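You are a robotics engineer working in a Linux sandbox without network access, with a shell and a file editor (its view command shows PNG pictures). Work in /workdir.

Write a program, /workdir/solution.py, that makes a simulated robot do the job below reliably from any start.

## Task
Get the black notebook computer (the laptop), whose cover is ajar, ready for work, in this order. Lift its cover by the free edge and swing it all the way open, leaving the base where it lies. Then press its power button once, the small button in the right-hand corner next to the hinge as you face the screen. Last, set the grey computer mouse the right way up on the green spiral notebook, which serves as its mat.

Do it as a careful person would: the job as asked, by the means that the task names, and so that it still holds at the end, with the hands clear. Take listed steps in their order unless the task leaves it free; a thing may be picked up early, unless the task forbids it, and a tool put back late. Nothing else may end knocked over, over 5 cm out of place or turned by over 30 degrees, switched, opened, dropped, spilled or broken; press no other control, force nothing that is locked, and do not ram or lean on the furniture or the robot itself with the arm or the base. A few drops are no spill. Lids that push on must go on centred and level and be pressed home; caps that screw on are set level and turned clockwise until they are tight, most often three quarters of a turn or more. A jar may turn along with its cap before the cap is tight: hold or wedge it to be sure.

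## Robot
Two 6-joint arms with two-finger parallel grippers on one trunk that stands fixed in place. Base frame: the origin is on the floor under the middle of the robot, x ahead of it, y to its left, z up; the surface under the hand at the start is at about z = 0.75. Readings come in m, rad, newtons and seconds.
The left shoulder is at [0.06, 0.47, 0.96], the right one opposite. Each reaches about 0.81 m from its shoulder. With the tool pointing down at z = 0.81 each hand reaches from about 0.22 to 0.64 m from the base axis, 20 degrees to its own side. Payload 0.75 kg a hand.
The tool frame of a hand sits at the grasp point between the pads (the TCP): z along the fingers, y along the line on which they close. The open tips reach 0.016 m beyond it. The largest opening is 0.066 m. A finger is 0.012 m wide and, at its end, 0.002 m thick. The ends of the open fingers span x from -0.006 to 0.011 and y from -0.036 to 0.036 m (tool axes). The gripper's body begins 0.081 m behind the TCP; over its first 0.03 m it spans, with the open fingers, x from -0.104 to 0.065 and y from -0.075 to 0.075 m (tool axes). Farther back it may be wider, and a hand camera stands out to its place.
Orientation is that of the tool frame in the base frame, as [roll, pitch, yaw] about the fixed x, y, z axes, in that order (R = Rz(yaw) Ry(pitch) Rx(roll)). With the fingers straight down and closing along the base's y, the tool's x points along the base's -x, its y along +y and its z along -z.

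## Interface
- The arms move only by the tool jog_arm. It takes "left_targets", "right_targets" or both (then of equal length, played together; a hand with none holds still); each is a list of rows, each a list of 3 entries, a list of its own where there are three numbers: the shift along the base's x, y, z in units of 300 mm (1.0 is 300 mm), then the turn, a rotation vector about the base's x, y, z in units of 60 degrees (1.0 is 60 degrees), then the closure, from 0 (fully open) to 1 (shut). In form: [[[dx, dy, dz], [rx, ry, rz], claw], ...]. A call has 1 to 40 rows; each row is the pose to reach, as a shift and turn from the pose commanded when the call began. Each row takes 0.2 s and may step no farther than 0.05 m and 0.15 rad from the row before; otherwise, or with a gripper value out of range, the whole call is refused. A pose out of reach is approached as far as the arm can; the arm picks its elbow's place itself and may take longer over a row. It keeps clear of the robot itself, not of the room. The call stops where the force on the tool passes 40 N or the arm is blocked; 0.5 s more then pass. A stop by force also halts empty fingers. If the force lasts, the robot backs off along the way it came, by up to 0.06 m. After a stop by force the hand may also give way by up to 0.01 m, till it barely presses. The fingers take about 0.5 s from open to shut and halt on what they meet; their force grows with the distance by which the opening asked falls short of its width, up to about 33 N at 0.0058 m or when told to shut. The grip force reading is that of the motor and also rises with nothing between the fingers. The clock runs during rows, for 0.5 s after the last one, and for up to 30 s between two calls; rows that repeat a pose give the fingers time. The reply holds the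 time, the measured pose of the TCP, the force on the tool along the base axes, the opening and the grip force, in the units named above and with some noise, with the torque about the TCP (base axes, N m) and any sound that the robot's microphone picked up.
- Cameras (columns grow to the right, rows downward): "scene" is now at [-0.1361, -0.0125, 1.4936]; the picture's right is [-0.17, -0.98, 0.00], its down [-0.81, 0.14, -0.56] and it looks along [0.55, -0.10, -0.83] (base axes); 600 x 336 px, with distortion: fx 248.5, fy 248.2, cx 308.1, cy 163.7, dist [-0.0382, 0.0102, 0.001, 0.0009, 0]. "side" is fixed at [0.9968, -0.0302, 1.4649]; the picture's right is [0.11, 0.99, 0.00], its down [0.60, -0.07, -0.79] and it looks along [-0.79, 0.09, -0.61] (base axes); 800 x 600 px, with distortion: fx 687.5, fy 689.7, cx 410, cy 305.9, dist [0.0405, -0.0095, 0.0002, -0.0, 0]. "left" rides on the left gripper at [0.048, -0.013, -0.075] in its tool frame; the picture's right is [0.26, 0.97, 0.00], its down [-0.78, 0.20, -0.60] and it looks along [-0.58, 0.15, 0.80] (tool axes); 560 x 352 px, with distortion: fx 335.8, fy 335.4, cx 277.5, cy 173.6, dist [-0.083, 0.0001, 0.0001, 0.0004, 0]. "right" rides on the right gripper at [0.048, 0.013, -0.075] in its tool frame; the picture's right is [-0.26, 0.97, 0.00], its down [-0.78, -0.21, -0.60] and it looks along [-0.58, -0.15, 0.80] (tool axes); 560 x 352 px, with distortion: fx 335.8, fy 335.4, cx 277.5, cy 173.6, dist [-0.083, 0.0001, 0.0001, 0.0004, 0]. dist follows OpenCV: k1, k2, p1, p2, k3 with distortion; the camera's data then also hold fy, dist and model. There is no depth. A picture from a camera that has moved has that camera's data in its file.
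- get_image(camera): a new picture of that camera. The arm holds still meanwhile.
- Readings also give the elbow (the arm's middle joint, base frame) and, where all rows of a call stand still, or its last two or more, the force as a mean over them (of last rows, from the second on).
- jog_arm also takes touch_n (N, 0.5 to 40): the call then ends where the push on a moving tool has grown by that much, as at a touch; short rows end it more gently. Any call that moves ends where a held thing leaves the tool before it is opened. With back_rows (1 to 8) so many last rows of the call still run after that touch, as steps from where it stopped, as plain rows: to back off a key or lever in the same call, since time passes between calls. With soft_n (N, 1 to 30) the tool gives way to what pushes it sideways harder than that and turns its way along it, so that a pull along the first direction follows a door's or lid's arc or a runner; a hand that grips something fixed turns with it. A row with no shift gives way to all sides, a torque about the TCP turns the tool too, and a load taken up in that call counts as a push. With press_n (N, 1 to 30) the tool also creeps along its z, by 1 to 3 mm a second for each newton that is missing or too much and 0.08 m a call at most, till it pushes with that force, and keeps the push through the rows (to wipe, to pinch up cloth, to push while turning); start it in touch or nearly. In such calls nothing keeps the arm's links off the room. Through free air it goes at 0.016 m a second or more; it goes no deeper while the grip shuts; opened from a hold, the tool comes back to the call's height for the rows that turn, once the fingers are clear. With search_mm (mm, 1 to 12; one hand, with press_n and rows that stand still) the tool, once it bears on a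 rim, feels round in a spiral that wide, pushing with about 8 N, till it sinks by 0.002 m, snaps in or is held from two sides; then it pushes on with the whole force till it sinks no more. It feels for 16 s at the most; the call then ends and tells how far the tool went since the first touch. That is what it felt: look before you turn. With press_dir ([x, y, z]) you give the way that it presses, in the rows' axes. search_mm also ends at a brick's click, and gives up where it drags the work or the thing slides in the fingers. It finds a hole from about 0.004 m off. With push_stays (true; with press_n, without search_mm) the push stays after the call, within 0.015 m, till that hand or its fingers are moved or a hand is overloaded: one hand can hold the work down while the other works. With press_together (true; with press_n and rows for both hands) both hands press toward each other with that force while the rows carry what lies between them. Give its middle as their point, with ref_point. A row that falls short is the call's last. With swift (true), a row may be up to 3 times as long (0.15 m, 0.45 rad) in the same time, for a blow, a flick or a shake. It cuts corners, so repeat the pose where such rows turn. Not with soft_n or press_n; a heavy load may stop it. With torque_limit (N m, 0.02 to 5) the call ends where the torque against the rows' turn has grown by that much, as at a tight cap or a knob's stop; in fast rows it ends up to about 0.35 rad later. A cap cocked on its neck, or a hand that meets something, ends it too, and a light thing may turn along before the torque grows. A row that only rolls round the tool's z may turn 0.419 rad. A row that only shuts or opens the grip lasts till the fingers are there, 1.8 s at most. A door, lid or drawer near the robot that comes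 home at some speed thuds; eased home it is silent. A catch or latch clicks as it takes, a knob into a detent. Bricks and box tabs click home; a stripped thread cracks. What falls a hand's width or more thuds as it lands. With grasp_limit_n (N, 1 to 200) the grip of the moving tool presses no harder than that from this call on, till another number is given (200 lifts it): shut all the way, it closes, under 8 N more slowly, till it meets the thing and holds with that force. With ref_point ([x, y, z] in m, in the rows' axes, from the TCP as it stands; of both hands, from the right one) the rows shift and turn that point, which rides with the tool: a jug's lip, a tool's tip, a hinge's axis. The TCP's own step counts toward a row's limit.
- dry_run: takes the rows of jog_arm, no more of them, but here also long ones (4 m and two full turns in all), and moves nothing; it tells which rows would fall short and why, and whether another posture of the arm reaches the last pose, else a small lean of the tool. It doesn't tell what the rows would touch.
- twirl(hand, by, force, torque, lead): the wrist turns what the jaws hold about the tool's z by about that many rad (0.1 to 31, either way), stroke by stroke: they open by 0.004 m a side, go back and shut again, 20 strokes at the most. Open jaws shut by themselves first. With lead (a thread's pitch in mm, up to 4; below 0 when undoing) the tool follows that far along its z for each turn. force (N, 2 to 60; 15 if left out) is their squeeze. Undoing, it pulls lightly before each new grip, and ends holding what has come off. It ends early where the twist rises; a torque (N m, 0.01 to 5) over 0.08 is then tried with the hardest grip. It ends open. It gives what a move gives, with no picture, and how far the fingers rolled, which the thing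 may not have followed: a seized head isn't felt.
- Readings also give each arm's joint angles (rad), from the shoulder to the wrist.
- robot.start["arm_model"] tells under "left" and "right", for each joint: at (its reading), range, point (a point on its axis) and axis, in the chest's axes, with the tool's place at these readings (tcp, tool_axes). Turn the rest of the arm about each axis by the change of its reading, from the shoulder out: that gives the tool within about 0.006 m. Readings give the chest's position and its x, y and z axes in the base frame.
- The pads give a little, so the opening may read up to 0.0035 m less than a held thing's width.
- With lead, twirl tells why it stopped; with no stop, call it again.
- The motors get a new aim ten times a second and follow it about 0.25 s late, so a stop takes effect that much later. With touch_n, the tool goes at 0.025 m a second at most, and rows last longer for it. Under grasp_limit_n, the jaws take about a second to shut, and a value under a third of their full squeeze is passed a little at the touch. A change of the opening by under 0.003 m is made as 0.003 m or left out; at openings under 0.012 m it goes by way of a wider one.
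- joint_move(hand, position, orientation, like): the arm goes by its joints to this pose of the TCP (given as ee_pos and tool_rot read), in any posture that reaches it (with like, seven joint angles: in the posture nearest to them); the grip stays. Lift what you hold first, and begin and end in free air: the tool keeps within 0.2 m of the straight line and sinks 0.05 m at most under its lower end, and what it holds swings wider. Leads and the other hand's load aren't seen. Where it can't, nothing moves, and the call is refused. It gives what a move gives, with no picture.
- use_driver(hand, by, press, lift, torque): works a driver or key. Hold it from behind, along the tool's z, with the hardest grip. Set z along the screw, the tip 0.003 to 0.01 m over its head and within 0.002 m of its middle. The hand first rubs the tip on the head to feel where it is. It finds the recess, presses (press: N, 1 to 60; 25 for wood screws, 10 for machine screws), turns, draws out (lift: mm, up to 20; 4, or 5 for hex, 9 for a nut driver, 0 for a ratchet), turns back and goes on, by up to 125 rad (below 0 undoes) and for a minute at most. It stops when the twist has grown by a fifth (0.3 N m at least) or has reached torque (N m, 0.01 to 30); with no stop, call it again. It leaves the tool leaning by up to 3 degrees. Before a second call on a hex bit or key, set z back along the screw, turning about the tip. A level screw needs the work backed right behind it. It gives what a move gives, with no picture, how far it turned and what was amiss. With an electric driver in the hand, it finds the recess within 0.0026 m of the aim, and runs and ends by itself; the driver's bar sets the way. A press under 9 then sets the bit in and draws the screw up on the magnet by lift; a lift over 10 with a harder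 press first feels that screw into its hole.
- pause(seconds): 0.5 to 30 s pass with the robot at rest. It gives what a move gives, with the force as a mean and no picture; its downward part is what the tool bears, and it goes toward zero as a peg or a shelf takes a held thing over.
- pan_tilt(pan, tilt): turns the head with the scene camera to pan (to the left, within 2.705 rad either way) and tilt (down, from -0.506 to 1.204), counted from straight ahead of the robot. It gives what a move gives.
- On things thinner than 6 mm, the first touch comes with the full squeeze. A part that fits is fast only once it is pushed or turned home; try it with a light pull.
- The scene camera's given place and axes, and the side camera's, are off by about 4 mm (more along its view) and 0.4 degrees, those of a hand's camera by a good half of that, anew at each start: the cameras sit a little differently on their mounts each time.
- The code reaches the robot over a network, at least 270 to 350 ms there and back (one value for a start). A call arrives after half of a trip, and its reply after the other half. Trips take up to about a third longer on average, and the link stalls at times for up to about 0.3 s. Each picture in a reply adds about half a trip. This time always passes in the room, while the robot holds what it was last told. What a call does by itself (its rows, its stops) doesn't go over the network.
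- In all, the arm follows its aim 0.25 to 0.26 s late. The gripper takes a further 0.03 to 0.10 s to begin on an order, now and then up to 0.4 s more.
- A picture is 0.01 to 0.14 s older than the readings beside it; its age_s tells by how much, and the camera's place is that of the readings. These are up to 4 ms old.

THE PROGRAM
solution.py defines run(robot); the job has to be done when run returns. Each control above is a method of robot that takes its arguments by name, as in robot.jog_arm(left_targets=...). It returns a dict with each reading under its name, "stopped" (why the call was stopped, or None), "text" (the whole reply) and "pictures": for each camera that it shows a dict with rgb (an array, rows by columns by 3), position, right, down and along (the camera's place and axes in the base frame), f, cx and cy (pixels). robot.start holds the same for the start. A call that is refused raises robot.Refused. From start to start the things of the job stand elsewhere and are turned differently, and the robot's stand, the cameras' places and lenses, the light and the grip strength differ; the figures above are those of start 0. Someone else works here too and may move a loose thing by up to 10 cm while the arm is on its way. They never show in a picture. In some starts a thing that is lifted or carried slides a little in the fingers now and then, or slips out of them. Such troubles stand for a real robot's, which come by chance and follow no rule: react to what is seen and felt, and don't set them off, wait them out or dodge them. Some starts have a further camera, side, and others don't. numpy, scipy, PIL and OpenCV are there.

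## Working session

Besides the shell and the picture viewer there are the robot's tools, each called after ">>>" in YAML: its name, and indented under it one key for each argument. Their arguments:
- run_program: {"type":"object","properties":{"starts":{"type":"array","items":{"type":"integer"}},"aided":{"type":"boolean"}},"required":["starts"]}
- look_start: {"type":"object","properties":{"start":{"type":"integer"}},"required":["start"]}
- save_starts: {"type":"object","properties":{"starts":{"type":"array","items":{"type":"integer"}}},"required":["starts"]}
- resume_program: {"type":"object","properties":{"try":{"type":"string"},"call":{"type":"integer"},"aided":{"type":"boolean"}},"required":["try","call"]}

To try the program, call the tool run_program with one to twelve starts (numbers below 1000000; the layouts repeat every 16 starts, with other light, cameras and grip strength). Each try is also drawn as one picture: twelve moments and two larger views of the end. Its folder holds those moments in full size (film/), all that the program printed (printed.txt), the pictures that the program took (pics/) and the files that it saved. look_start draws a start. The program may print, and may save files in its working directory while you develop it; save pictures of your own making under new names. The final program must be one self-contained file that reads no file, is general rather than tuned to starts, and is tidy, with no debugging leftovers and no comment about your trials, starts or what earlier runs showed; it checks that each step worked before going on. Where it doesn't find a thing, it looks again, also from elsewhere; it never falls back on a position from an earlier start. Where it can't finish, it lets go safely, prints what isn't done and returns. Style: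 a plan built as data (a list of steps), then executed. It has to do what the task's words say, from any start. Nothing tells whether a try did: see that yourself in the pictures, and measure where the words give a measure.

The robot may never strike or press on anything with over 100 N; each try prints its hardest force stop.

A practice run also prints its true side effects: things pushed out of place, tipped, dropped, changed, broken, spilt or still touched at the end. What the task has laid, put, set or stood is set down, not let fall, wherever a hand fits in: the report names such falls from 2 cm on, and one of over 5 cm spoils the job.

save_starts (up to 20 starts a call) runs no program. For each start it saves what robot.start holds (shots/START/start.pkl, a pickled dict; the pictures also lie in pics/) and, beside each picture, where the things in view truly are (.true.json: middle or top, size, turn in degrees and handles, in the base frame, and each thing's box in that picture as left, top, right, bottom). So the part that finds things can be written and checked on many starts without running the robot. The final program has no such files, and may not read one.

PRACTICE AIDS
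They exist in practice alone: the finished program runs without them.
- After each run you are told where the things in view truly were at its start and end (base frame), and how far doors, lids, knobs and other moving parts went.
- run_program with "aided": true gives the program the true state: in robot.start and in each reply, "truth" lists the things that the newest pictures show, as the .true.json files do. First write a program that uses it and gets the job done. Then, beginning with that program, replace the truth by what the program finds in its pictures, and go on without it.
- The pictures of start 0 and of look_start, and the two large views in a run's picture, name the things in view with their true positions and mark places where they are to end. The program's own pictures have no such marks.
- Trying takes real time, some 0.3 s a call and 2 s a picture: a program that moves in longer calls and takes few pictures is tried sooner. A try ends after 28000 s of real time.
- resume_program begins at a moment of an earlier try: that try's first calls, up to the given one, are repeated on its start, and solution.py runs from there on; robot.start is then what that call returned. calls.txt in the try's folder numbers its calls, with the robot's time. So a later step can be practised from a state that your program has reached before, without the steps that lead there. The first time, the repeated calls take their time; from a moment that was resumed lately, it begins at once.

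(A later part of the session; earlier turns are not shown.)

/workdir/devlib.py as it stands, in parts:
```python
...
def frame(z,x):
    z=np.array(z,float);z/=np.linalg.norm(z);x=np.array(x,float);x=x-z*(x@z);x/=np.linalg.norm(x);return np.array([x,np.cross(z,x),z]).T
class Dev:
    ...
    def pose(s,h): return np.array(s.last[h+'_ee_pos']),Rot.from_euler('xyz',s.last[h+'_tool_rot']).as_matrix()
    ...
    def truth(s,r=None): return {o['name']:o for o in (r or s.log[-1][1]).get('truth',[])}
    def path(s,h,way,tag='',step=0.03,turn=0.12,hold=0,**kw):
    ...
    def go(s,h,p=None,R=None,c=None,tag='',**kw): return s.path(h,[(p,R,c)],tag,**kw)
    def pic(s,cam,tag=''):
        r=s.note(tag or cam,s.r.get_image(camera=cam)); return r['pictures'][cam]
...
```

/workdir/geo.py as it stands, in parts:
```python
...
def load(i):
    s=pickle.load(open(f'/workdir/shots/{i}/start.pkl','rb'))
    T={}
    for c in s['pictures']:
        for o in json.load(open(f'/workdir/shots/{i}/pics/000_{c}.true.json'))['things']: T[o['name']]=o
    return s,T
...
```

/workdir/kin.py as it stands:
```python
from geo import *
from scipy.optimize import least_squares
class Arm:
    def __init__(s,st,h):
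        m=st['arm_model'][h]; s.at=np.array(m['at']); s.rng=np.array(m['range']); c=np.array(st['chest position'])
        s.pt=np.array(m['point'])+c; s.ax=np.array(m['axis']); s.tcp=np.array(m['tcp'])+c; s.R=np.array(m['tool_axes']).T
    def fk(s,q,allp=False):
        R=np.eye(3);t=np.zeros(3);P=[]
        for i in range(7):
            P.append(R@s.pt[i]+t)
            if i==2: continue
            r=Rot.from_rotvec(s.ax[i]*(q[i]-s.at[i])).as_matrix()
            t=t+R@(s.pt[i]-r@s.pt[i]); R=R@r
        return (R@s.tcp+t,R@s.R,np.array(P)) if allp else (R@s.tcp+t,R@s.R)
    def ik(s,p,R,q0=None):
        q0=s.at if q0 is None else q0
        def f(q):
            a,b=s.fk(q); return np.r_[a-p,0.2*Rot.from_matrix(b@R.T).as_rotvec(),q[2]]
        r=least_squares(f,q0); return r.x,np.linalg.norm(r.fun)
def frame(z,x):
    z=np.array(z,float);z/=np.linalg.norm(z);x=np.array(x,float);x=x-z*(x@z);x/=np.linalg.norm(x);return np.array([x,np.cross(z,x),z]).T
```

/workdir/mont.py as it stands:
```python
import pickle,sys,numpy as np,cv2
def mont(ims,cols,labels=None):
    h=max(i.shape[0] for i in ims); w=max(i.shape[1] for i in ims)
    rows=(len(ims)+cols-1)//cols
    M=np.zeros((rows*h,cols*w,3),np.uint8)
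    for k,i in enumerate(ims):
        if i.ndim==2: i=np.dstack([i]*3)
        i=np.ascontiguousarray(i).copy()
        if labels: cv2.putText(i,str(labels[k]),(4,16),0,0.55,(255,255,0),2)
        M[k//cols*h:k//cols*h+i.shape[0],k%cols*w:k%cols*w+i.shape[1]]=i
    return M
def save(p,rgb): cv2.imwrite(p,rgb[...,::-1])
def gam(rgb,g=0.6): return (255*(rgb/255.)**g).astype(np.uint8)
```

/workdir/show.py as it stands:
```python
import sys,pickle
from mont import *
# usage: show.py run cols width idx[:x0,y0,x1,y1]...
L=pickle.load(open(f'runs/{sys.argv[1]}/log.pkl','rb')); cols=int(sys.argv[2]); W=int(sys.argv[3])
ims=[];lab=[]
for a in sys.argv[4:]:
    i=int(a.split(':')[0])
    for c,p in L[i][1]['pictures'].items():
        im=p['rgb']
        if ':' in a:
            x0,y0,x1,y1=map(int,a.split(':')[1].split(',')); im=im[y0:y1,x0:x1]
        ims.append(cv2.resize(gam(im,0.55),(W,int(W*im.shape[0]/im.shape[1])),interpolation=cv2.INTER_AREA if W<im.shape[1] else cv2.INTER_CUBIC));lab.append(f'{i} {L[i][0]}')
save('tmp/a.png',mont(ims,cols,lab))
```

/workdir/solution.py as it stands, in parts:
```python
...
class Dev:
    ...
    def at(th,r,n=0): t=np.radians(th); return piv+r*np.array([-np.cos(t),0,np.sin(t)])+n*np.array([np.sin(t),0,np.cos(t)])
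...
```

```bash
cd /workdir; cat >> devlib.py <<'EOF'
from scipy.optimize import least_squares
class Arm:
    def __init__(s,st,h):
        m=st['arm_model'][h]; s.at=np.array(m['at']); s.rng=np.array(m['range']); c=np.array(st['chest position'])
        s.pt=np.array(m['point'])+c; s.ax=np.array(m['axis']); s.tcp=np.array(m['tcp'])+c; s.R=np.array(m['tool_axes']).T
    def fk(s,q):
        R=np.eye(3);t=np.zeros(3)
        for i in (0,1,3,4,5,6):
            r=cv2.Rodrigues(s.ax[i]*(q[i]-s.at[i]))[0]
            t=t+R@(s.pt[i]-r@s.pt[i]); R=R@r
        return (R@s.tcp+t,R@s.R)
    def ik(s,p,R,q0):
        def f(q):
            a,b=s.fk(q); return np.r_[a-p,0.2*Rot.from_matrix(b@R.T).as_rotvec(),q[2]]
        r=least_squares(f,np.array(q0,float)); return r.x
def ori(el,az,roll):
    el,az=np.radians([el,az]); z=np.array([np.cos(el)*np.cos(az),np.cos(el)*np.sin(az),-np.sin(el)])
    return frame(z,[-np.cos(az)*np.sin(el),-np.sin(az)*np.sin(el),-np.cos(el)])@Rot.from_euler('z',roll,degrees=True).as_matrix()
def jgo(d,h,p,R,c,seed,tag):
    A=Arm(d.r.start,h); q0=np.array(d.last[h+'_joint angles']); q1=A.ik(p,R,seed); print('   q',q1.round(2))
    W=[A.fk(q0+(q1-q0)*f) for f in np.linspace(0,1,200)]; keep=[W[0]]
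    for i,w in enumerate(W[1:]):
        if np.linalg.norm(w[0]-keep[-1][0])>.04 or Rot.from_matrix(w[1]@keep[-1][1].T).magnitude()>.135: keep.append(W[i])
    keep=keep[1:]+[(p,R)]
    for k in range(0,len(keep),36): d.path(h,[(a,b,c) for a,b in keep[k:k+36]],tag,step=.049,turn=.149)
    print('   q',d.last[h+'_joint angles'])
def hook(side,piv,th,pitch,psi,flip,w=.066,depth=.022,off=0):
    p=np.radians(pitch);s=np.radians(psi); z0=np.array([np.cos(p),0,-np.sin(p)]); n=np.array([np.sin(p),0,np.cos(p)])
    z=z0*np.cos(s)+np.array([0,-side,0])*np.sin(s); yv=n*flip; R=np.array([np.cross(yv,z),yv,z]).T
    t=np.radians(th); u=np.array([-np.cos(t),0,np.sin(t)]); v=np.array([np.sin(t),0,np.cos(t)])
    return piv+.2363*u+off*v+n*(w/2+.001)+(z0 if th<pitch and depth>0 else -u)*depth-z*.016,R
def state(d,piv):
    T=d.truth(); print('      lid',T['laptop lid']['now'],np.round((np.array(T['laptop lid']['pivot'])-piv)*1000),T['laptop lid']['axis'][0],'tilt',T.get('laptop',{}).get('tilt'),'L',d.last['left_contact_force'],'R',d.last['right_contact_force'],d.last['left_ee_pos'][2],d.last['right_ee_pos'][2])
EOF
cat > e4.py <<'EOF'
def main(d):
    T=d.truth(); piv=np.array(T['laptop lid']['pivot']); Z=np.array([0,0,1.])
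    w=.016; R=ori(27,105,27); tip=piv+[-.241+.055,-.16,0]; p=tip-R@[0,-np.sign(R[2,1])*w/2,.016]
    jgo(d,'right',p+[0,-.07,.09],R,1-w/.066,[0,.5,0,2.4,1.2,1.1,-2.6],'r_over'); d.pic('right')
    d.go('right',p+[0,-.05,.012],R,tag='r_low'); d.pic('right')
    d.go('right',p+[0,0,.012],R,tag='r_in',step=.01); d.pic('right'); d.pic('side'); d.pic('scene')
    for k in range(4):
        d.go('right',d.pose('right')[0]-.009*Z,tag='r_dn',step=.003)
    state(d,piv); d.pic('side')
    jgo(d,'left',*hook(1,piv,20,42,20,-1,depth=-.02,off=.07),0,[1.4,.7,0,1.4,-1.1,.8,-2.8],'l_over');d.pic('left')
    d.go('left',*hook(1,piv,20,42,20,-1,depth=-.018,off=-.008),tag='l_front',step=.015);d.pic('left')
    d.go('left',*hook(1,piv,20,42,20,-1,w=.02),tag='l_in',step=.008);d.pic('left')
    d.go('left',c=1,tag='pinch',grasp_limit_n=10);state(d,piv);d.pic('left'); d.pic('side')
    for t in range(27,63,7):
        d.go('left',*hook(1,piv,t,42+(t-20)*.4,20,-1,w=d.last['left_grip_width']),tag=f'arc{t}',step=.005);state(d,piv)
    d.go('left',c=.4,tag='open'); state(d,piv)
    d.go('left',*hook(1,piv,t,58,20,-1,w=.01,depth=-.04),tag='out'); state(d,piv)
    th=d.truth()['laptop lid']['now']
    d.go('left',d.pose('left')[0]+[-.08,.1,0],tag='away')
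    d.path('right',[(p+[0,0,.035],None,None),(p+[0,-.07,.04],None,None),(p+[0,-.07,.2],None,None)],'r_off')
    R=ori(80,-90,-180); p=piv+[-.241+.033,.10,0]-R[:,2]*.016
    jgo(d,'left',p+.12*Z,R,0,[1.2,.6,0,1.4,0,1,2.8],'l_over2'); d.pic('left'); d.pic('scene')
    d.go('left',p+.02*Z,R,1,'l_low',grasp_limit_n=200);d.pic('left')
    d.go('left',p-.014*Z,R,1,'l_press',step=.004); state(d,piv)
    jgo(d,'right',*hook(-1,piv,th,50,10,-1,w=.03,depth=-.04),0,[1,.1,0,2,-.8,.8,0],'r_over2');d.pic('right')
    d.go('right',*hook(-1,piv,th,50,10,-1,w=.03),tag='r_in',step=.01);d.pic('side')
    for t in np.linspace(th+6,108,7):
        f=(t-th)/(105-th)
        d.go('right',*hook(-1,piv,t,50+5*f,10+20*f,-1),tag=f'arc{t:.0f}',step=.005);state(d,piv)
    d.pic('side')
    d.go('right',*hook(-1,piv,105,55,30,-1,depth=-.01,off=-.07),tag='back');state(d,piv)
    d.path('left',[(p+.1*Z,None,None),(p+[0,.15,.2],None,0)],'l_off'); d.pic('scene')
    b=np.array(d.truth()['laptop lid']['pivot'])+[-0.025,-0.155,0]
    R=frame([.36,0,-1],[1,0,0])
    jgo(d,'right',b+[-0.06,0,0.16],R,0,[.6,.4,0,1.8,-.3,.7,-2.3],'over');d.pic('right');d.pic('scene')
    d.go('right',b+[-0.02,0,0.06],R,0,'over');d.pic('right');d.pic('scene')
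    d.go('right',None,None,1,'shut',hold=3);d.pic('right');print([o for k,o in d.truth().items() if 'lap' in k]);d.pic('side')
EOF
cat devlib.py e4.py > solution.py
```

```text
(no output)
```

>>> run_program:
  starts: [5]
  aided: true

```text
start 5: the program ran to its end; ended at 118 s after 64 calls; force stops 1, the hardest at 40 N; side effects: none; picture: runs/006_start5/film.png
truly, at the start (base frame, m): laptop lid middle [0.382, -0.08, 0.813], turned to 19.9 degrees (shut 0.0, open 105.0); computer mouse middle [0.289, 0.209, 0.769], turned -176.0 degrees; notebook middle [0.445, 0.22, 0.756], turned -90.0 degrees; laptop middle [0.375, -0.08, 0.76], turned 90.0 degrees
truly, at the end (base frame, m): laptop lid middle [0.417, -0.081, 0.805], turned to 16.2 degrees (shut 0.0, open 105.0); computer mouse middle [0.289, 0.209, 0.769], turned -176.0 degrees; notebook middle [0.445, 0.22, 0.756], turned -90.0 degrees; laptop middle [0.412, -0.08, 0.76], turned 88.0 degrees; plastic wrapper middle [0.732, -0.025, 0.761], its own corners [[0.712, 0.119, 0.778], [0.741, -0.168, 0.777], [0.752, -0.169, 0.778], [0.723, 0.118, 0.777]], 52% lying open; tangled dark cable middle [0.819, -0.222, 0.765]; small strip's lead middle [0.825, -0.196, 0.758]; number pad Enter key middle [0.533, 0.35, 0.772], slid to -0.0 (shut 0.0, open 0.004); small power strip middle [0.833, -0.326, 0.763], turned -76.0 degrees; number pad dot key middle [0.524, 0.369, 0.772], slid to -0.0 (shut 0.0, open 0.004); desktop adapter middle [0.839, -0.351, 0.785], turned -76.0 degrees; number pad 3 key middle [0.543, 0.368, 0.772], slid to -0.0 (shut 0.0, open 0.004); number pad 0 key middle [0.525, 0.397, 0.772], slid to -0.0 (shut 0.0, open 0.004); number pad plus key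 middle [0.57, 0.349, 0.772], slid to -0.0 (shut 0.0, open 0.004); number pad 2 key middle [0.543, 0.387, 0.772], slid to -0.0 (shut 0.0, open 0.004); number pad 6 key middle [0.562, 0.368, 0.772], slid to -0.0 (shut 0.0, open 0.004)
truly, parts that move: laptop lid turns from 0 (shut) to 105 (open) degrees: 19.9 at the start, 16.1 to 24.4 on the way, 16.2 at the end; number pad Enter key slides from 0 (shut) to 4 (open) mm: -0 at the start, -0 to -0 on the way, -0 at the end; number pad dot key slides from 0 (shut) to 4 (open) mm: -0 at the start, -0 to -0 on the way, -0 at the end; number pad 3 key slides from 0 (shut) to 4 (open) mm: -0 at the start, -0 to -0 on the way, -0 at the end; number pad plus key slides from 0 (shut) to 4 (open) mm: -0 at the start, -0 to -0 on the way, -0 at the end; number pad 6 key slides from 0 (shut) to 4 (open) mm: -0 at the start, -0 to -0 on the way, -0 at the end; number pad 0 key slides from 0 (shut) to 4 (open) mm: -0 at the start, -0 to -0 on the way, -0 at the end; number pad 2 key slides from 0 (shut) to 4 (open) mm: -0 at the start, -0 to -0 on the way, -0 at the end
 0.8909
46 arc43 t=87.7 n=14 pos [ 0.3513 -0.0812  0.9492] err [-0.4  2.9 -1.2] [0.1 0.4 0. ] F [-0.6, 2.0, -6.3] w 0.066 0.1  
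      lid 16.5 [37. -5.  0.] 0.04 tilt 0 L [-2.0, -3.1, 8.6] R [-0.6, 2.0, -6.3] 0.7745 0.9492
47 arc56 t=90.7 n=11 pos [ 0.3928 -0.0836  0.9829] err [ 1.4  1.3 -0.3] [ 0.4  0.4 -0.2] F [-2.0, -1.7, -7.7] w 0.066 0.1  
      lid 16.5 [37. -5.  0.] 0.04 tilt 0 L [-3.1, -3.8, 9.1] R [-2.0, -1.7, -7.7] 0.7741 0.9829
48 arc69 t=93.5 n=10 pos [ 0.4342 -0.0869  1.0183] err [-0.7 -1.1 13.5] [ 1.6 -0.6 -0.2] F [-12.2, -12.4, -2.9] w 0.066 0.0  
      lid 16.4 [37. -5.  0.] 0.04 tilt 0 L [-5.2, -1.2, 7.1] R [-12.2, -12.4, -2.9] 0.7737 1.0183
49 arc82 t=96.3 n=10 pos [ 0.4812 -0.0853  1.0175] err [-1.2  1.3  1.3] [ 0.4 -0.1  0.2] F [-13.9, -12.5, -5.1] w 0.066 0.2  
      lid 16.3 [37. -5.  0.] 0.04 tilt 0 L [-3.3, -0.5, 7.3] R [-13.9, -12.5, -5.1] 0.7736 1.0175
50 arc95 t=99.3 n=11 pos [ 0.5322 -0.0867  1.0159] err [ 0.9  0.7 -0.9] [-0.3  0.2  0. ] F [-14.7, -10.5, -2.5] w 0.066 0.1  
      lid 16.2 [37. -5.  0.] 0.04 tilt 0 L [-4.0, -1.1, 6.8] R [-14.7, -10.5, -2.5] 0.7733 1.0159
51 arc108 t=102.1 n=10 pos [ 0.5804 -0.0886  1.006 ] err [ 1.1 -0.4 -0.5] [ 0.2  0.  -0.3] F [-21.6, -12.9, -4.6] w 0.066 0.1  
      lid 16.2 [37. -5.  0.] 0.04 tilt 0 L [-4.1, -1.3, 6.7] R [-21.6, -12.9, -4.6] 0.7731 1.006
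53 back t=103.9 n=3 pos [ 0.5175 -0.0838  1.043 ] err [  8.5   4.2 -15.9] [-0.5  1.1  0. ] F [17.9, 13.1, 2.1] w 0.066 0.0  
      lid 16.1 [37. -5.  0.] 0.04 tilt 0 L [-3.0, -0.3, 6.7] R [17.9, 13.1, 2.1] 0.7729 1.043
54 l_off t=106.9 n=11 pos [0.2903 0.1712 0.9756] err [  5.3  -1.6 -12.2] [ 1.   0.6 -0.3] F [10.2, -13.5, 0.0] w 0.0656 0.2  
   q [ 0.62  0.2   0.    1.79 -0.26  0.88 -2.38]
56 over t=110.8 n=13 pos [ 0.4399 -0.2423  0.9431] err [-6.1 -1.3 11.1] [1.1 3.  0.8] F [14.0, 9.6, -1.5] w 0.066 0.1  
   q [0.606, 0.182, 0.0, 1.765, -0.182, 0.948, -2.459]
59 over t=113.5 n=5 pos [ 0.4829 -0.2433  0.8456] err [-3.1 -2.3 13.6] [ 0.3 -1.1  0.3] F [-3.1, -1.4, 4.8] w 0.066 0.1  
62 shut t=116.5 n=4 pos [ 0.484  -0.244   0.8442] err [ 1.1 -0.7 -1.4] [ 0.1  0.  -0. ] F [-7.4, -4.7, 2.0] w 0.0 16.9  
[{'name': 'laptop lid', 'centre': [0.417, -0.081, 0.805], 'handles': [[0.303, -0.076, 0.838]], 'moves': 'turns', 'axis': [0.04, 1.0, 0.0], 'pivot': [0.531, -0.086, 0.772], 'now': 16.2, 'shut_open': [0.0, 105.0]}, {'name': 'laptop', 'centre': [0.412, -0.08, 0.76], 'size': [0.36, 0.245, 0.021], 'yaw': 88.0, 'tilt': 0, 'foot_top_z': [0.75, 0.771]}]
```

```bash
cd /workdir; head -52 $(ls -d runs/*|tail -1)/printed.txt | cut -c1-200
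```

```text
   q [-0.09  0.31 -0.    2.34  1.04  1.31 -2.19]
1 r_over t=4.3 n=18 pos [ 0.3019 -0.3255  0.8808] err [-1.5 -1.5  8.3] [0.6 0.5 1.2] F [5.3, -1.7, 6.5] w 0.0164 0.0  
   q [-0.093, 0.295, 0.0, 2.327, 1.023, 1.349, -2.171]
3 r_low t=6.2 n=3 pos [ 0.2989 -0.3042  0.7944] err [-4.5 -0.2 -0.1] [ 0.3  0.9 -0.5] F [-9.8, -0.9, 7.9] w 0.0164 0.0  
5 r_in t=8.6 n=6 pos [ 0.3037 -0.2558  0.7924] err [ 0.3 -1.8 -2.1] [ 0.1 -0.2  0.3] F [-8.9, -3.1, 8.2] w 0.0164 0.0  
9 r_dn t=11.6 n=4 pos [ 0.3039 -0.2551  0.7852] err [0.2 0.7 1.8] [-0.1  0.4 -0.1] F [-8.8, -2.7, 9.2] w 0.0164 0.1  
10 r_dn t=13.2 n=4 pos [ 0.3077 -0.2533  0.7812] err [3.8 1.8 5. ] [ 0.6 -0.8 -0.4] F [-10.0, -3.9, 19.9] w 0.0148 0.0  
11 r_dn t=14.8 n=4 pos [ 0.3095 -0.2519  0.7806] err [1.8 1.4 8.4] [ 1.1 -0.8  0.3] F [-12.1, -5.3, 35.3] w 0.0136 0.0  
12 r_dn t=16.1 n=4 pos [ 0.3104 -0.251   0.781 ] err [0.9 0.9 9.4] [ 0.5 -0.3  0.1] F [1.3, 0.1, 2.3] w 0.0154 0.0 stopped in row 3 (right hand): the force on the tool passed its limit at 40 N (the re
      lid 19.8 [0. 0. 0.] 0.0 tilt 0 L [-2.9, 5.2, -4.8] R [1.3, 0.1, 2.3] 1.1139 0.781
   q [ 1.39  0.53  0.    1.39 -0.97  0.86 -2.96]
14 l_over t=24.6 n=36 pos [ 0.2997 -0.0583  0.9758] err [1.  2.8 5.3] [ 0.5 -0.3  1.6] F [2.0, -4.6, 6.5] w 0.066 0.0  
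15 l_over t=26.2 n=3 pos [ 0.2872 -0.0749  0.9614] err [-0.5 -0.4  0.6] [-0.   0.2  0. ] F [0.1, -3.6, 5.8] w 0.066 0.0  
   q [1.388, 0.527, 0.0, 1.389, -0.958, 0.862, -2.962]
17 l_front t=28.7 n=6 pos [ 0.2636 -0.0746  0.8878] err [ 0.7 -0.1  1. ] [ 0.1  0.1 -0.2] F [0.6, -5.4, 5.6] w 0.066 0.0  
19 l_in t=30.9 n=5 pos [ 0.2794 -0.0741  0.8552] err [-4.1  0.4 -1.1] [ 0.2 -0.2 -0.5] F [-1.8, -0.9, 6.1] w 0.066 0.0  
21 pinch t=35.4 n=1 pos [ 0.2801 -0.0742  0.8536] err [ 0.7 -0.1 -1.6] [ 0.1 -0.1 -0.1] F [-1.2, -0.9, 3.5] w 0.0112 9.6  
      lid 19.8 [0. 0. 0.] 0.0 tilt 0 L [-1.2, -0.9, 3.5] R [-2.2, 0.2, 0.7] 0.8536 0.7808
24 arc27 t=38.8 n=6 pos [ 0.2795 -0.0739  0.8532] err [-12.5   0.6 -25.9] [ 2.4  0.6 -1.3] F [-4.4, -1.2, -9.0] w 0.0124 11.9  
      lid 19.6 [1. 0. 0.] 0.0 tilt 0 L [-4.4, -1.2, -9.0] R [-2.2, -0.1, 0.6] 0.8532 0.7808
25 arc34 t=42.0 n=12 pos [ 0.3087 -0.0679  0.8635] err [  1.6   6.6 -40.3] [3.9 1.7 1.1] F [-0.6, -7.8, -26.2] w 0.0126 10.5  
      lid 22.1 [28. -1.  0.] 0.04 tilt 0 L [-0.6, -7.8, -26.2] R [-2.4, 0.5, 0.9] 0.8635 0.7808
26 arc41 t=44.4 n=14 pos [ 0.317  -0.0712  0.8719] err [ -7.7   3.3 -54.4] [3.7 0.5 1.1] F [1.2, 0.0, -1.2] w 0.0122 8.9 stopped in row 9 (left hand): the arm was blocked; the commanded pose is now th
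      lid 24.4 [34. -2.  0.] 0.03 tilt 0 L [1.2, 0.0, -1.2] R [-2.8, -0.7, 1.2] 0.8719 0.7808
27 arc48 t=46.0 n=16 pos [ 0.317  -0.0713  0.8718] err [-27.7   3.2 -74.5] [ 3.8 -2.3  0.8] F [-0.1, -8.7, -5.3] w 0.0122 9.7  
      lid 24.4 [34. -2.  0.] 0.03 tilt 0 L [-0.1, -8.7, -5.3] R [-2.0, -0.1, 0.5] 0.8718 0.7808
28 arc55 t=47.4 n=21 pos [ 0.317  -0.0713  0.8719] err [-50.2   3.2 -91.9] [ 3.3 -4.5  1.1] F [3.4, -22.9, -7.1] w 0.0124 10.6  
      lid 24.4 [34. -2.  0.] 0.03 tilt 0 L [3.4, -22.9, -7.1] R [-1.8, 0.1, 0.1] 0.8719 0.7808
29 arc62 t=48.6 n=26 pos [ 0.3171 -0.0714  0.8721] err [ -73.7    3.1 -105.7] [ 3.1 -7.1  1. ] F [2.7, -26.0, -8.5] w 0.0124 9.9  
      lid 24.4 [34. -2.  0.] 0.03 tilt 0 L [2.7, -26.0, -8.5] R [-1.5, -1.0, -0.3] 0.8721 0.7808
30 open t=49.8 n=1 pos [ 0.3243 -0.0688  0.8775] err [7.2 2.6 5.4] [-0.5 -0.   0.8] F [1.9, -12.7, -6.9] w 0.0392 0.0  
      lid 24.4 [34. -2.  0.] 0.03 tilt 0 L [1.9, -12.7, -6.9] R [-2.3, -0.3, -0.2] 0.8775 0.7808
31 out t=50.8 n=6 pos [ 0.325  -0.0694  0.8826] err [ -35.4    5.1 -149.3] [ 2.3 -6.6  1.7] F [7.0, -20.5, -9.1] w 0.0396 0.5  
      lid 24.4 [34. -2.  0.] 0.03 tilt 0 L [7.0, -20.5, -9.1] R [-3.0, -0.3, 0.4] 0.8826 0.7808
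32 away t=52.6 n=5 pos [0.2479 0.0286 0.8978] err [ 2.9 -2.  15.2] [-0.7 -0.7 -0.1] F [3.9, -17.0, -4.9] w 0.0392 0.1  
33 r_off t=55.6 n=11 pos [ 0.3041 -0.3224  0.976 ] err [ 0.7  1.6 -6.5] [ 0.4  1.1 -0. ] F [-1.6, 1.8, -10.2] w 0.0164 0.1  
   q [ 1.07  0.46 -0.    1.44  0.09  1.09  2.6 ]
34 l_over2 t=63.9 n=36 pos [0.2832 0.0397 0.906 ] err [-1.9  0.9 12.5] [0.1 2.3 0.1] F [-8.8, 18.0, -2.8] w 0.066 0.1  
35 l_over2 t=67.4 n=14 pos [0.284  0.0222 0.9088] err [-1.  -0.6  1. ] [ 1.3 -0.5 -0. ] F [-11.4, 18.7, -1.9] w 0.066 0.0  
   q [1.082, 0.468, 0.0, 1.424, 0.072, 1.112, 2.625]
38 l_low t=70.0 n=4 pos [0.2874 0.0225 0.8137] err [ 2.4 -0.3  5.9] [-0.3 -0.   0.6] F [0.9, -5.0, 6.0] w 0.0 15.7  
40 l_press t=73.5 n=11 pos [0.2814 0.0185 0.777 ] err [-3.6 -4.3  3.2] [-0.4 -0.1  0.3] F [-4.2, -1.2, 11.7] w 0.0 15.5  
      lid 17.2 [37. -5.  0.] 0.04 tilt 0 L [-4.2, -1.2, 11.7] R [-0.7, 0.9, -9.9] 0.777 0.9771
   q [ 1.41  0.2   0.    2.02 -0.94  0.83  0.41]
41 r_over2 t=78.3 n=20 pos [ 0.246  -0.0901  0.913 ] err [ 2.5 -7.3  4.5] [-2.4 -0.7  0.6] F [-3.2, -14.4, 1.8] w 0.066 0.0  
   q [1.407, 0.19, 0.0, 2.025, -0.932, 0.86, 0.358]
43 r_in t=81.0 n=7 pos [ 0.2904 -0.0809  0.8754] err [-3.7  1.9  0.3] [ 0.3 -0.   0.4] F [-5.2, -13.5, 3.0] w 0.066 0.1  
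45 arc30 t=84.0 n=9 pos [ 0.3196 -0.0842  0.8909] err [  0.2  -1.  -17.5] [-2.   0.4 -0.1] F [-2.6, -1.0, -9.0] w 0.066 0.0  
      lid 16.7 [37. -5.  0.] 0.04 tilt 0 L [-2.3, -2.8, 9.6] R [-2.6, -1.0, -9.0] 0.775 0.8909
46 arc43 t=87.7 n=14 pos [ 0.3513 -0.0812  0.9492] err [-0.4  2.9 -1.2] [0.1 0.4 0. ] F [-0.6, 2.0, -6.3] w 0.066 0.1  
      lid 16.5 [37. -5.  0.] 0.04 tilt 0 L [-2.0, -3.1, 8.6] R [-0.6, 2.0, -6.3] 0.7745 0.9492
47 arc56 t=90.7 n=11 pos [ 0.3928 -0.0836  0.9829] err [ 1.4  1.3 -0.3] [ 0.4  0.4 -0.2] F [-2.0, -1.7, -7.7] w 0.066 0.1  
```

```bash
cd /workdir; python3 -c "
import pickle
L=pickle.load(open('runs/006_start5/log.pkl','rb'))
for i in (12,26): print(L[i][1]['stopped'])
for i in (21,24,25,26,27,29):
    r=L[i][1]; print(i,r['left_joint angles'],r['left_wrist_torque'],[l for l in r['text'].split('\n') if not l.startswith(('left_','right_','chest','head','t:'))])
"; python3 show.py 006_start5 3 520 7:0,130,560,560 23:100,100,660,530 8:220,130,480,330 6 18 22
```

```text
stopped in row 3 (right hand): the force on the tool passed its limit at 40 N (the readings are from after the stop); the commanded pose is now the measured one
stopped in row 9 (left hand): the arm was blocked; the commanded pose is now the measured one
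21 [1.403, 0.693, 0.0, 1.497, -1.203, 0.742, -2.625] [0.04, -0.38, 0.12] ["left joints allow a turn about the tool's z of: [0.349, -0.873]", 'stops so far: 1, the hardest at 40 N']
24 [1.386, 0.684, 0.0, 1.471, -1.061, 0.728, -2.77] [-0.21, -0.35, -0.12] ["left joints allow a turn about the tool's z of: [0.175, -5.76]", 'stops so far: 1, the hardest at 40 N']
25 [1.316, 0.681, 0.0, 1.396, -0.883, 0.752, -2.962] [-0.42, -0.17, -0.33] ["left joints allow a turn about the tool's z of: [0.0, -5.934]", 'stops so far: 1, the hardest at 40 N']
26 [1.295, 0.682, 0.0, 1.353, -0.812, 0.759, -3.04] [-0.26, -0.01, -0.12] ["left joints allow a turn about the tool's z of: [0.0, -6.109]", 'stops so far: 2, the hardest at 40 N', 'stopped in row 9 (left hand): the arm was blocked; the commanded pose is now the measured one']
27 [1.293, 0.682, 0.0, 1.351, -0.808, 0.759, -3.046] [0.13, -0.32, 0.29] ['left hand out of reach, approached as far as the arm can: row 4 (row 4: joint 6 at its end (1 is at the shoulder); short by 0.007 m and 0.017 rad)', "left joints allow a turn about the tool's z of: [0.0, -6.109]", 'stops so far: 2, the hardest at 40 N']
29 [1.29, 0.677, 0.0, 1.354, -0.792, 0.749, -3.046] [0.31, -0.24, 0.35] ['left hand out of reach, approached as far as the arm can: row 2 (row 2: joint 6 at its end (1 is at the shoulder); short by 0.006 m and 0.017 rad)', "left joints allow a turn about the tool's z of: [0.0, -6.109]", 'stops so far: 2, the hardest at 40 N']
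```

View /workdir/tmp/a.png

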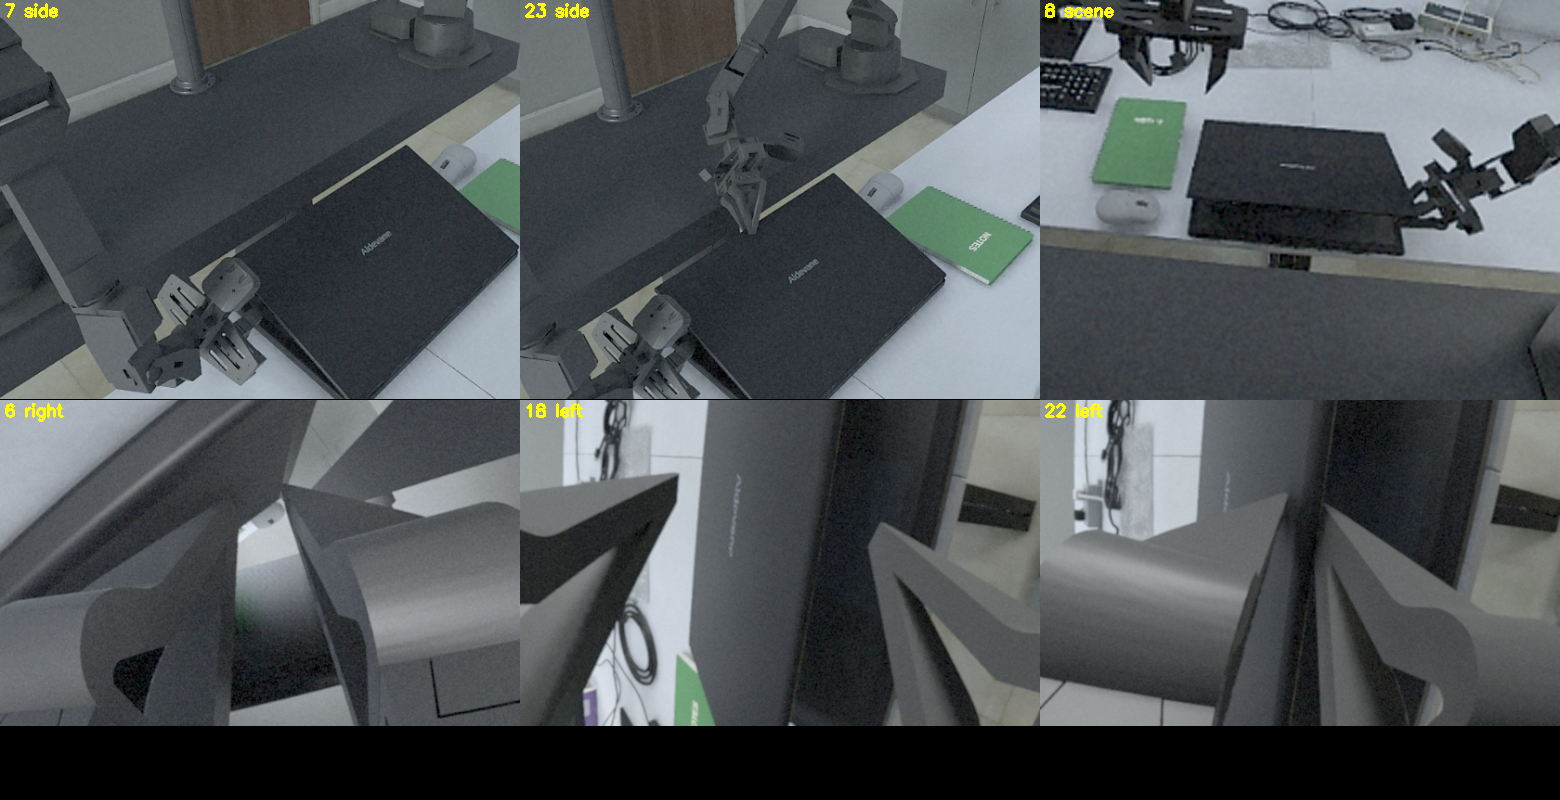

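```bash
cd /workdir; head -5 runs/006_start5/calls.txt | cut -c1-200; cat > jt.py <<'EOF'
from kin import *
np.set_printoptions(precision=2,suppress=True,linewidth=200)
def jac(A,q):
    p,R=A.fk(q);J=np.zeros((6,7))
    for i in range(7):
        d=np.zeros(7);d[i]=1e-5;a,b=A.fk(q+d);J[:,i]=np.r_[a-p,Rot.from_matrix(b@R.T).as_rotvec()-Rot.from_matrix(R@R.T).as_rotvec()]/1e-5
    return J
def tau(A,r,h): q=np.array(r[h+'_joint angles']); return jac(A,q).T@np.r_[r[h+'_contact_force'],r[h+'_wrist_torque']]
if __name__=='__main__':
    L=pickle.load(open('runs/003_start5/log.pkl','rb')); s=L[0][1]; A=Arm(s,'right')
    mv=[[150,-270,-200]]+[[0,0,0]]*5+[[0,0,-50],[0,0,0]]+[[0,0,-3]]*5+[[0,0,3]]*7+[[2,0,0]]*5+[[-2,0,0]]*6+[[0,2,0]]*5+[[0,-2,0]]*6+[[0,0,40],[0,0,-40],[40,0,0],[-40,0,0]]
    c=np.array(s['right_ee_pos']);R=np.diag([-1.,1,-1]);E=[];T=[]
    for k,m in enumerate(mv):
        c=c+np.array(m)/1000; r=L[k+1][1]; q=np.array(r['right_joint angles']); qc,_=A.ik(c,R,q); E.append((q-qc)*1000);T.append(tau(A,r,'right'))
    E=np.array(E);T=np.array(T)
    for i in (0,1,3,4,5,6):
        p=np.polyfit(T[:,i],E[:,i],1); print(i,'kp',round(1000/p[0]),'res',np.std(E[:,i]-np.polyval(p,T[:,i])).round(2),'E',E[:,i].min().round(1),E[:,i].max().round(1),'T',T[:,i].min().round(2),T[:,i].max().round(2))
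    for run in ('005_start5','005_start4'):
      L=pickle.load(open(f'runs/{run}/log.pkl','rb')); A=Arm(L[0][1],'right')
      for k in (0,1,3,7,8,9,13,15,17,19): print(k,tau(A,L[k][1],'right'),(np.array(L[k][1]['right_joint angles'])-L[k-1][1]['right_joint angles']))
EOF
python3 jt.py
```

```text
1 4.3 s jog_arm
2 4.7 s get_image
3 6.2 s jog_arm
4 6.5 s get_image
5 8.6 s jog_arm
0 kp 215 res 1.91 E -10.2 0.0 T -0.52 0.72
1 kp 208 res 10.26 E -21.4 16.1 T -2.65 3.3
3 kp 424 res 3.09 E -7.2 16.5 T -5.43 5.35
4 kp 30035 res 0.01 E 8.7 8.8 T -0.18 0.47
5 kp -695 res 5.28 E 8.7 29.1 T -3.12 2.8
6 kp 18 res 2.27 E -14.3 -3.1 T -0.06 0.11
0 [ 0.07 -0.16  0.   -0.36  0.03 -0.23  0.02] [ 0.3  -0.69  0.    0.73  0.39  0.43  1.9 ]
1 [-0.02 -2.44  0.   -2.26 -1.06  0.51  0.01] [ 0.45  0.12  0.    0.93 -1.12 -0.76 -0.41]
3 [-1.92 -0.38  0.    3.96  1.45  2.72  0.05] [-0.09  0.04  0.   -0.02 -0.07 -0.07  0.01]
7 [ 0.87  8.54  0.    4.02  2.13 -2.01  0.25] [-0.01 -0.02  0.    0.    0.    0.   -0.02]
8 [-0.06  9.8   0.    6.34  2.61 -1.23 -0.  ] [-0.03 -0.04  0.   -0.04  0.05 -0.   -0.12]
9 [ 0.79  9.98  0.    6.62  2.85 -0.97  0.07] [-0.04 -0.04  0.   -0.05  0.06 -0.01 -0.11]
13 [-2.03  1.49  0.    5.71  1.03  3.35 -0.06] [-0.08  0.07  0.   -0.12  0.1   0.01 -0.16]
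15 [-2.12  2.35  0.    6.66  0.94  4.38 -0.02] [-0.06  0.07  0.   -0.13  0.07  0.03 -0.11]
17 [-2.    3.58  0.    7.49  0.65  6.04 -0.02] [-0.05  0.11  0.   -0.21  0.06  0.07 -0.12]
19 [-0.49 -0.34  0.    0.9  -0.21  2.06  0.05] [-0.01  0.12  0.   -0.23  0.03  0.1  -0.07]
0 [-0.02  0.08  0.    0.04 -0.05  0.03  0.01] [ 0.24 -0.83  0.    0.93  0.35  0.41  1.83]
1 [ 0.21 -2.41  0.   -2.3  -0.86  0.57  0.01] [ 0.46  0.15  0.    0.91 -1.26 -0.83 -0.21]
3 [-1.17 -1.    0.    2.77  1.02  1.95  0.05] [-0.1   0.06  0.   -0.03 -0.08 -0.06  0.02]
7 [ 1.08  7.16  0.    4.55  1.85 -1.49  0.05] [-0.01 -0.03  0.   -0.01  0.01 -0.01 -0.03]
8 [ 1.1   8.29  0.    5.64  2.14 -1.32 -0.04] [-0.03 -0.04  0.   -0.05  0.07 -0.01 -0.13]
9 [ 0.88  8.45  0.    5.98  2.13 -1.32 -0.06] [-0.04 -0.04  0.   -0.05  0.08 -0.01 -0.14]
13 [-1.52  0.62  0.    4.47  0.72  2.56 -0.06] [-0.07  0.01  0.   -0.13  0.09  0.02 -0.15]
15 [-1.42  1.09  0.    5.21  0.62  3.53 -0.03] [-0.05  0.07  0.   -0.14  0.08  0.04 -0.12]
17 [-2.27  2.79  0.    6.27  0.26  5.1   0.01] [-0.04  0.13  0.   -0.23  0.05  0.09 -0.1 ]
19 [-0.42 -1.41  0.   -0.43 -0.36  0.55  0.01] [-0.01  0.08  0.   -0.15  0.02  0.07 -0.04]
```

```bash
cd /workdir; cat >> devlib.py <<'EOF'
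def press(d,h,p,R,n=12):
    f0=d.last[h+'_contact_force'][2]
    for k in range(14):
        f=d.last[h+'_contact_force'][2]-f0
        if f>n-1.5: break
        z=d.pose(h)[0][2]
        if f<3: d.go(h,[p[0],p[1],z-.006],R,tag='dn',step=.003)
        else: d.go(h,d.pose(h)[0]-[0,0,min(.007,(n-f)/1500)],None,tag='dn',step=.003)
def angle(d,h,piv,K):
    p,R=d.pose(h); q=p+R@K-piv; return np.degrees(np.arctan2(q[2],-q[0])),np.hypot(q[0],q[2])
def on(piv,th,r): t=np.radians(th); return piv+r*np.array([-np.cos(t),0,np.sin(t)])
EOF
cat > e4.py <<'EOF'
def main(d):
    T=d.truth(); piv=np.array(T['laptop lid']['pivot']); Z=np.array([0,0,1.])
    w=.016; R=ori(27,105,27); tip=piv+[-.241+.055,-.16,0]; p=tip-R@[0,-np.sign(R[2,1])*w/2,.016]
    jgo(d,'right',p+[0,-.07,.09],R,1-w/.066,[0,.5,0,2.4,1.2,1.1,-2.6],'r_over')
    d.go('right',p+[0,-.05,.012],R,tag='r_low')
    d.go('right',p+[0,0,.010],R,tag='r_in',step=.01)
    press(d,'right',p,R)
    state(d,piv)
    jgo(d,'left',*hook(1,piv,20,40,20,1,depth=-.02,off=.07),0,[1.4,.7,0,1.4,-1.1,.8,.4],'l_over');d.pic('left')
    d.go('left',*hook(1,piv,20,40,20,1,depth=-.018,off=-.008),tag='l_front',step=.015);d.pic('left')
    d.go('left',*hook(1,piv,20,40,20,1,w=.015),tag='l_in',step=.008)
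    d.go('left',c=1,tag='pinch',grasp_limit_n=10);state(d,piv)
    K=np.zeros(3); t0,r0=angle(d,'left',piv,K)
    for k in range(8):
        d.go('left',d.pose('left')[0]+.008*Z,tag='pre',step=.004)
        if angle(d,'left',piv,K)[0]>t0+2: break
    for k in range(12):
        state(d,piv); t,r=angle(d,'left',piv,K)
        if t>57: break
        t+=6
        d.go('left',on(piv,t,r0),hook(1,piv,t,40+(t-20)*.35,20,1)[1],tag=f'arc{t:.0f}',step=.005)
    d.go('left',d.pose('left')[0]-.015*Z,tag='unload'); state(d,piv)
    d.go('left',c=.2,tag='open'); state(d,piv)
    d.go('left',on(piv,t,r0+.05),tag='out',step=.01); state(d,piv)
    th=d.truth()['laptop lid']['now']
    d.go('left',d.pose('left')[0]+[-.08,.12,0],tag='away')
    d.path('right',[(p+[0,0,.04],None,None),(p+[0,-.07,.04],None,None),(p+[0,-.07,.2],None,None)],'r_off')
    R=ori(70,-95,85); p=piv+[-.241+.033,.10,0]-R[:,2]*.016
    jgo(d,'left',p+[0,.02,.1],R,1,[1.2,.6,0,1.6,0.2,.6,-2],'l_over2')
    d.go('left',p+.015*Z,R,1,'l_low',grasp_limit_n=200)
    press(d,'left',p,R); state(d,piv)
    jgo(d,'right',*hook(-1,piv,th,45,10,-1,w=.03,depth=-.04),0,[1,.1,0,2,-.8,.8,0],'r_over2');d.pic('right')
    d.go('right',*hook(-1,piv,th,45,10,-1,w=.03),tag='r_in',step=.01);d.pic('side')
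    K=np.array([0,.034,.016])
    for k in range(14):
        state(d,piv); t,r=angle(d,'right',piv,K)
        if d.truth()['laptop lid']['now']>104.5: break
        t=min(t+8,max(104,t+2)); R=hook(-1,piv,t,45-(t-55)*.2,10+(t-55)*.1,-1)[1]
        d.go('right',on(piv,t,.216)-R@K,R,tag=f'arc{t:.0f}',step=.005)
    d.pic('side')
    d.go('right',*hook(-1,piv,105,35,15,-1,depth=-.01,off=-.07),tag='back');state(d,piv)
    d.path('left',[(p+.1*Z,None,None),(p+[0,.15,.2],None,0)],'l_off'); d.pic('scene')
    b=np.array(d.truth()['laptop lid']['pivot'])+[-0.025,-0.155,0]
    R=frame([.36,0,-1],[1,0,0])
    jgo(d,'right',b+[-0.06,0,0.16],R,0,[.6,.4,0,1.8,-.3,.7,-2.3],'over');d.pic('right');d.pic('scene')
    d.go('right',b+[-0.02,0,0.05],R,0,'over');d.pic('right');d.pic('scene')
    d.go('right',None,None,1,'shut',hold=3);d.pic('right');print([o for k,o in d.truth().items() if 'lap' in k]);d.pic('side')
EOF
cat devlib.py e4.py > solution.py
```

```text
(no output)
```

>>> run_program:
  starts: [0]
  aided: true

```text
start 0: the program ran to its end; ended at 137 s after 78 calls; force stops 1, the hardest at 40 N; side effects: none; picture: runs/007_start0/film.png
truly, at the start (base frame, m): laptop lid middle [0.382, -0.03, 0.813], turned to 19.9 degrees (shut 0.0, open 105.0); computer mouse middle [0.28, 0.32, 0.769], turned 12.0 degrees; notebook middle [0.445, 0.27, 0.756], turned -90.0 degrees; laptop middle [0.375, -0.03, 0.76], turned 90.0 degrees
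truly, at the end (base frame, m): laptop lid middle [0.413, -0.057, 0.782], turned to 4.7 degrees (shut 0.0, open 105.0); computer mouse middle [0.28, 0.32, 0.769], turned 12.0 degrees; notebook middle [0.445, 0.27, 0.756], turned -90.0 degrees; laptop middle [0.412, -0.056, 0.76], turned 85.0 degrees; small power strip switch middle [0.82, -0.223, 0.779], turned to 12.0 degrees (shut -12.0, open 12.0); spare black cable plug middle [0.79, -0.355, 0.754], turned 91.0 degrees; tangled dark cable middle [0.819, -0.172, 0.765]; number pad Enter key middle [0.533, 0.4, 0.772], slid to -0.0 (shut 0.0, open 0.004); number pad dot key middle [0.524, 0.419, 0.772], slid to -0.0 (shut 0.0, open 0.004); spare black cable plug middle [0.813, -0.336, 0.754], turned 105.0 degrees; small strip's lead middle [0.825, -0.146, 0.758]; small power strip middle [0.833, -0.276, 0.763], turned -76.0 degrees; plastic wrapper middle [0.732, 0.025, 0.761], its own corners [[0.712, 0.169, 0.778], [0.741, -0.118, 0.777], [0.752, -0.119, 0.778], [0.723, 0.168, 0.777]], 52% lying open; desktop adapter middle [0.839, -0.301, 0.785], turned -76.0 degrees; number pad 3 key middle [0.543, 0.418, 0.772], slid to -0.0 (shut 0.0, open 0.004); number pad 0 key middle [0.525, 0.447, 0.772], slid to -0.0 (shut 0.0, open 0.004)
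truly, parts that move: laptop lid turns from 0 (shut) to 105 (open) degrees: 19.9 at the start, 4.7 to 27.2 on the way, 4.7 at the end; number pad Enter key slides from 0 (shut) to 4 (open) mm: -0 at the start, -0 to -0 on the way, -0 at the end; number pad dot key slides from 0 (shut) to 4 (open) mm: -0 at the start, -0 to -0 on the way, -0 at the end; number pad 3 key slides from 0 (shut) to 4 (open) mm: -0 at the start, -0 to -0 on the way, -0 at the end; number pad plus key slides from 0 (shut) to 4 (open) mm: -0 at the start, -0 to -0 on the way, -0 at the end; number pad 0 key slides from 0 (shut) to 4 (open) mm: -0 at the start, -0 to -0 on the way, -0 at the end; number pad 6 key slides from 0 (shut) to 4 (open) mm: -0 at the start, -0 to -0 on the way, -0 at the end; number pad 2 key slides from 0 (shut) to 4 (open) mm: -0 at the start, -0 to -0 on the way, -0 at the end
d 4.7 [ 37. -37.   0.] 0.09 tilt 0 L [-5.4, 5.1, 26.0] R [-6.4, -9.3, 0.3] 0.7682 1.0215
60 arc89 t=114.2 n=6 pos [ 0.5    -0.0331  1.0225] err [ 0.7  0.6 -1.8] [-0.1  0.2 -0.1] F [-13.1, -17.2, -3.2] w 0.066 0.0  
      lid 4.7 [ 37. -37.   0.] 0.09 tilt 0 L [-4.6, 4.9, 26.4] R [-13.1, -17.2, -3.2] 0.7682 1.0225
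61 arc97 t=116.2 n=6 pos [ 0.5291 -0.0343  1.0227] err [ 0.2 -0.4 -0. ] [-0.3 -0.   0.1] F [-13.1, -15.8, -3.2] w 0.066 0.0  
      lid 4.7 [ 37. -37.   0.] 0.09 tilt 0 L [-5.2, 4.9, 26.9] R [-13.1, -15.8, -3.2] 0.7682 1.0227
62 arc104 t=118.0 n=5 pos [ 0.5522 -0.0342  1.018 ] err [-0.  -0.1 -0.3] [0.4 0.  0.1] F [-12.4, -13.0, -0.7] w 0.066 0.1  
      lid 4.7 [ 37. -37.   0.] 0.09 tilt 0 L [-5.3, 4.8, 26.3] R [-12.4, -13.0, -0.7] 0.7682 1.018
63 arc106 t=119.1 n=2 pos [ 0.5591 -0.034   1.016 ] err [-0.2  0.2 -0.4] [-0.1  0.1  0.1] F [-14.8, -16.3, -2.6] w 0.066 0.0  
      lid 4.7 [ 37. -37.   0.] 0.09 tilt 0 L [-3.7, 5.1, 28.0] R [-14.8, -16.3, -2.6] 0.7682 1.016
64 arc108 t=120.3 n=2 pos [ 0.5661 -0.0335  1.0138] err [-0.   0.7 -0.4] [0.  0.1 0.2] F [-15.9, -17.7, -1.9] w 0.066 0.1  
      lid 4.7 [ 37. -37.   0.] 0.09 tilt 0 L [-5.1, 5.4, 28.4] R [-15.9, -17.7, -1.9] 0.7682 1.0138
65 arc110 t=121.5 n=2 pos [ 0.5735 -0.0346  1.0115] err [ 0.5 -0.3 -0.3] [-0.2 -0.1 -0.1] F [-15.1, -14.8, -1.2] w 0.066 0.1  
67 back t=123.9 n=4 pos [ 0.5014 -0.0297  1.0484] err [  5.4   4.4 -16.3] [-1.   0.3  0. ] F [10.5, 11.0, -2.6] w 0.066 0.1  
      lid 4.7 [ 37. -37.   0.] 0.09 tilt 0 L [-4.6, 5.7, 27.3] R [10.5, 11.0, -2.6] 0.7682 1.0484
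68 l_off t=126.9 n=11 pos [0.2881 0.2299 0.9657] err [  2.6   4.4 -21.3] [1.8 1.4 0.7] F [10.9, -9.0, -0.1] w 0.0656 0.0  
   q [ 0.66  0.23 -0.    1.75 -0.27  0.9  -2.34]
70 over t=130.8 n=13 pos [ 0.4425 -0.2218  0.9449] err [-2.5  0.2 12.9] [ 1.1  2.7 -0.4] F [14.8, 11.4, -1.6] w 0.066 0.1  
   q [0.648, 0.223, 0.0, 1.7, -0.201, 0.977, -2.393]
73 over t=133.5 n=5 pos [ 0.4822 -0.2247  0.8373] err [-2.8 -2.7 15.3] [ 0.9 -0.7 -0.1] F [1.6, 1.5, 5.1] w 0.066 0.0  
76 shut t=136.4 n=4 pos [ 0.4827 -0.2244  0.8358] err [ 0.5  0.3 -1.5] [-0.   0.   0.1] F [1.8, 0.7, 4.6] w 0.0 25.7  
[{'name': 'laptop lid', 'centre': [0.413, -0.057, 0.782], 'handles': [[0.295, -0.046, 0.792]], 'moves': 'turns', 'axis': [0.09, 1.0, 0.0], 'pivot': [0.53, -0.067, 0.772], 'now': 4.7, 'shut_open': [0.0, 105.0]}, {'name': 'laptop', 'centre': [0.412, -0.056, 0.76], 'size': [0.36, 0.245, 0.021], 'yaw': 85.0, 'tilt': 0, 'foot_top_z': [0.75, 0.771]}]
```

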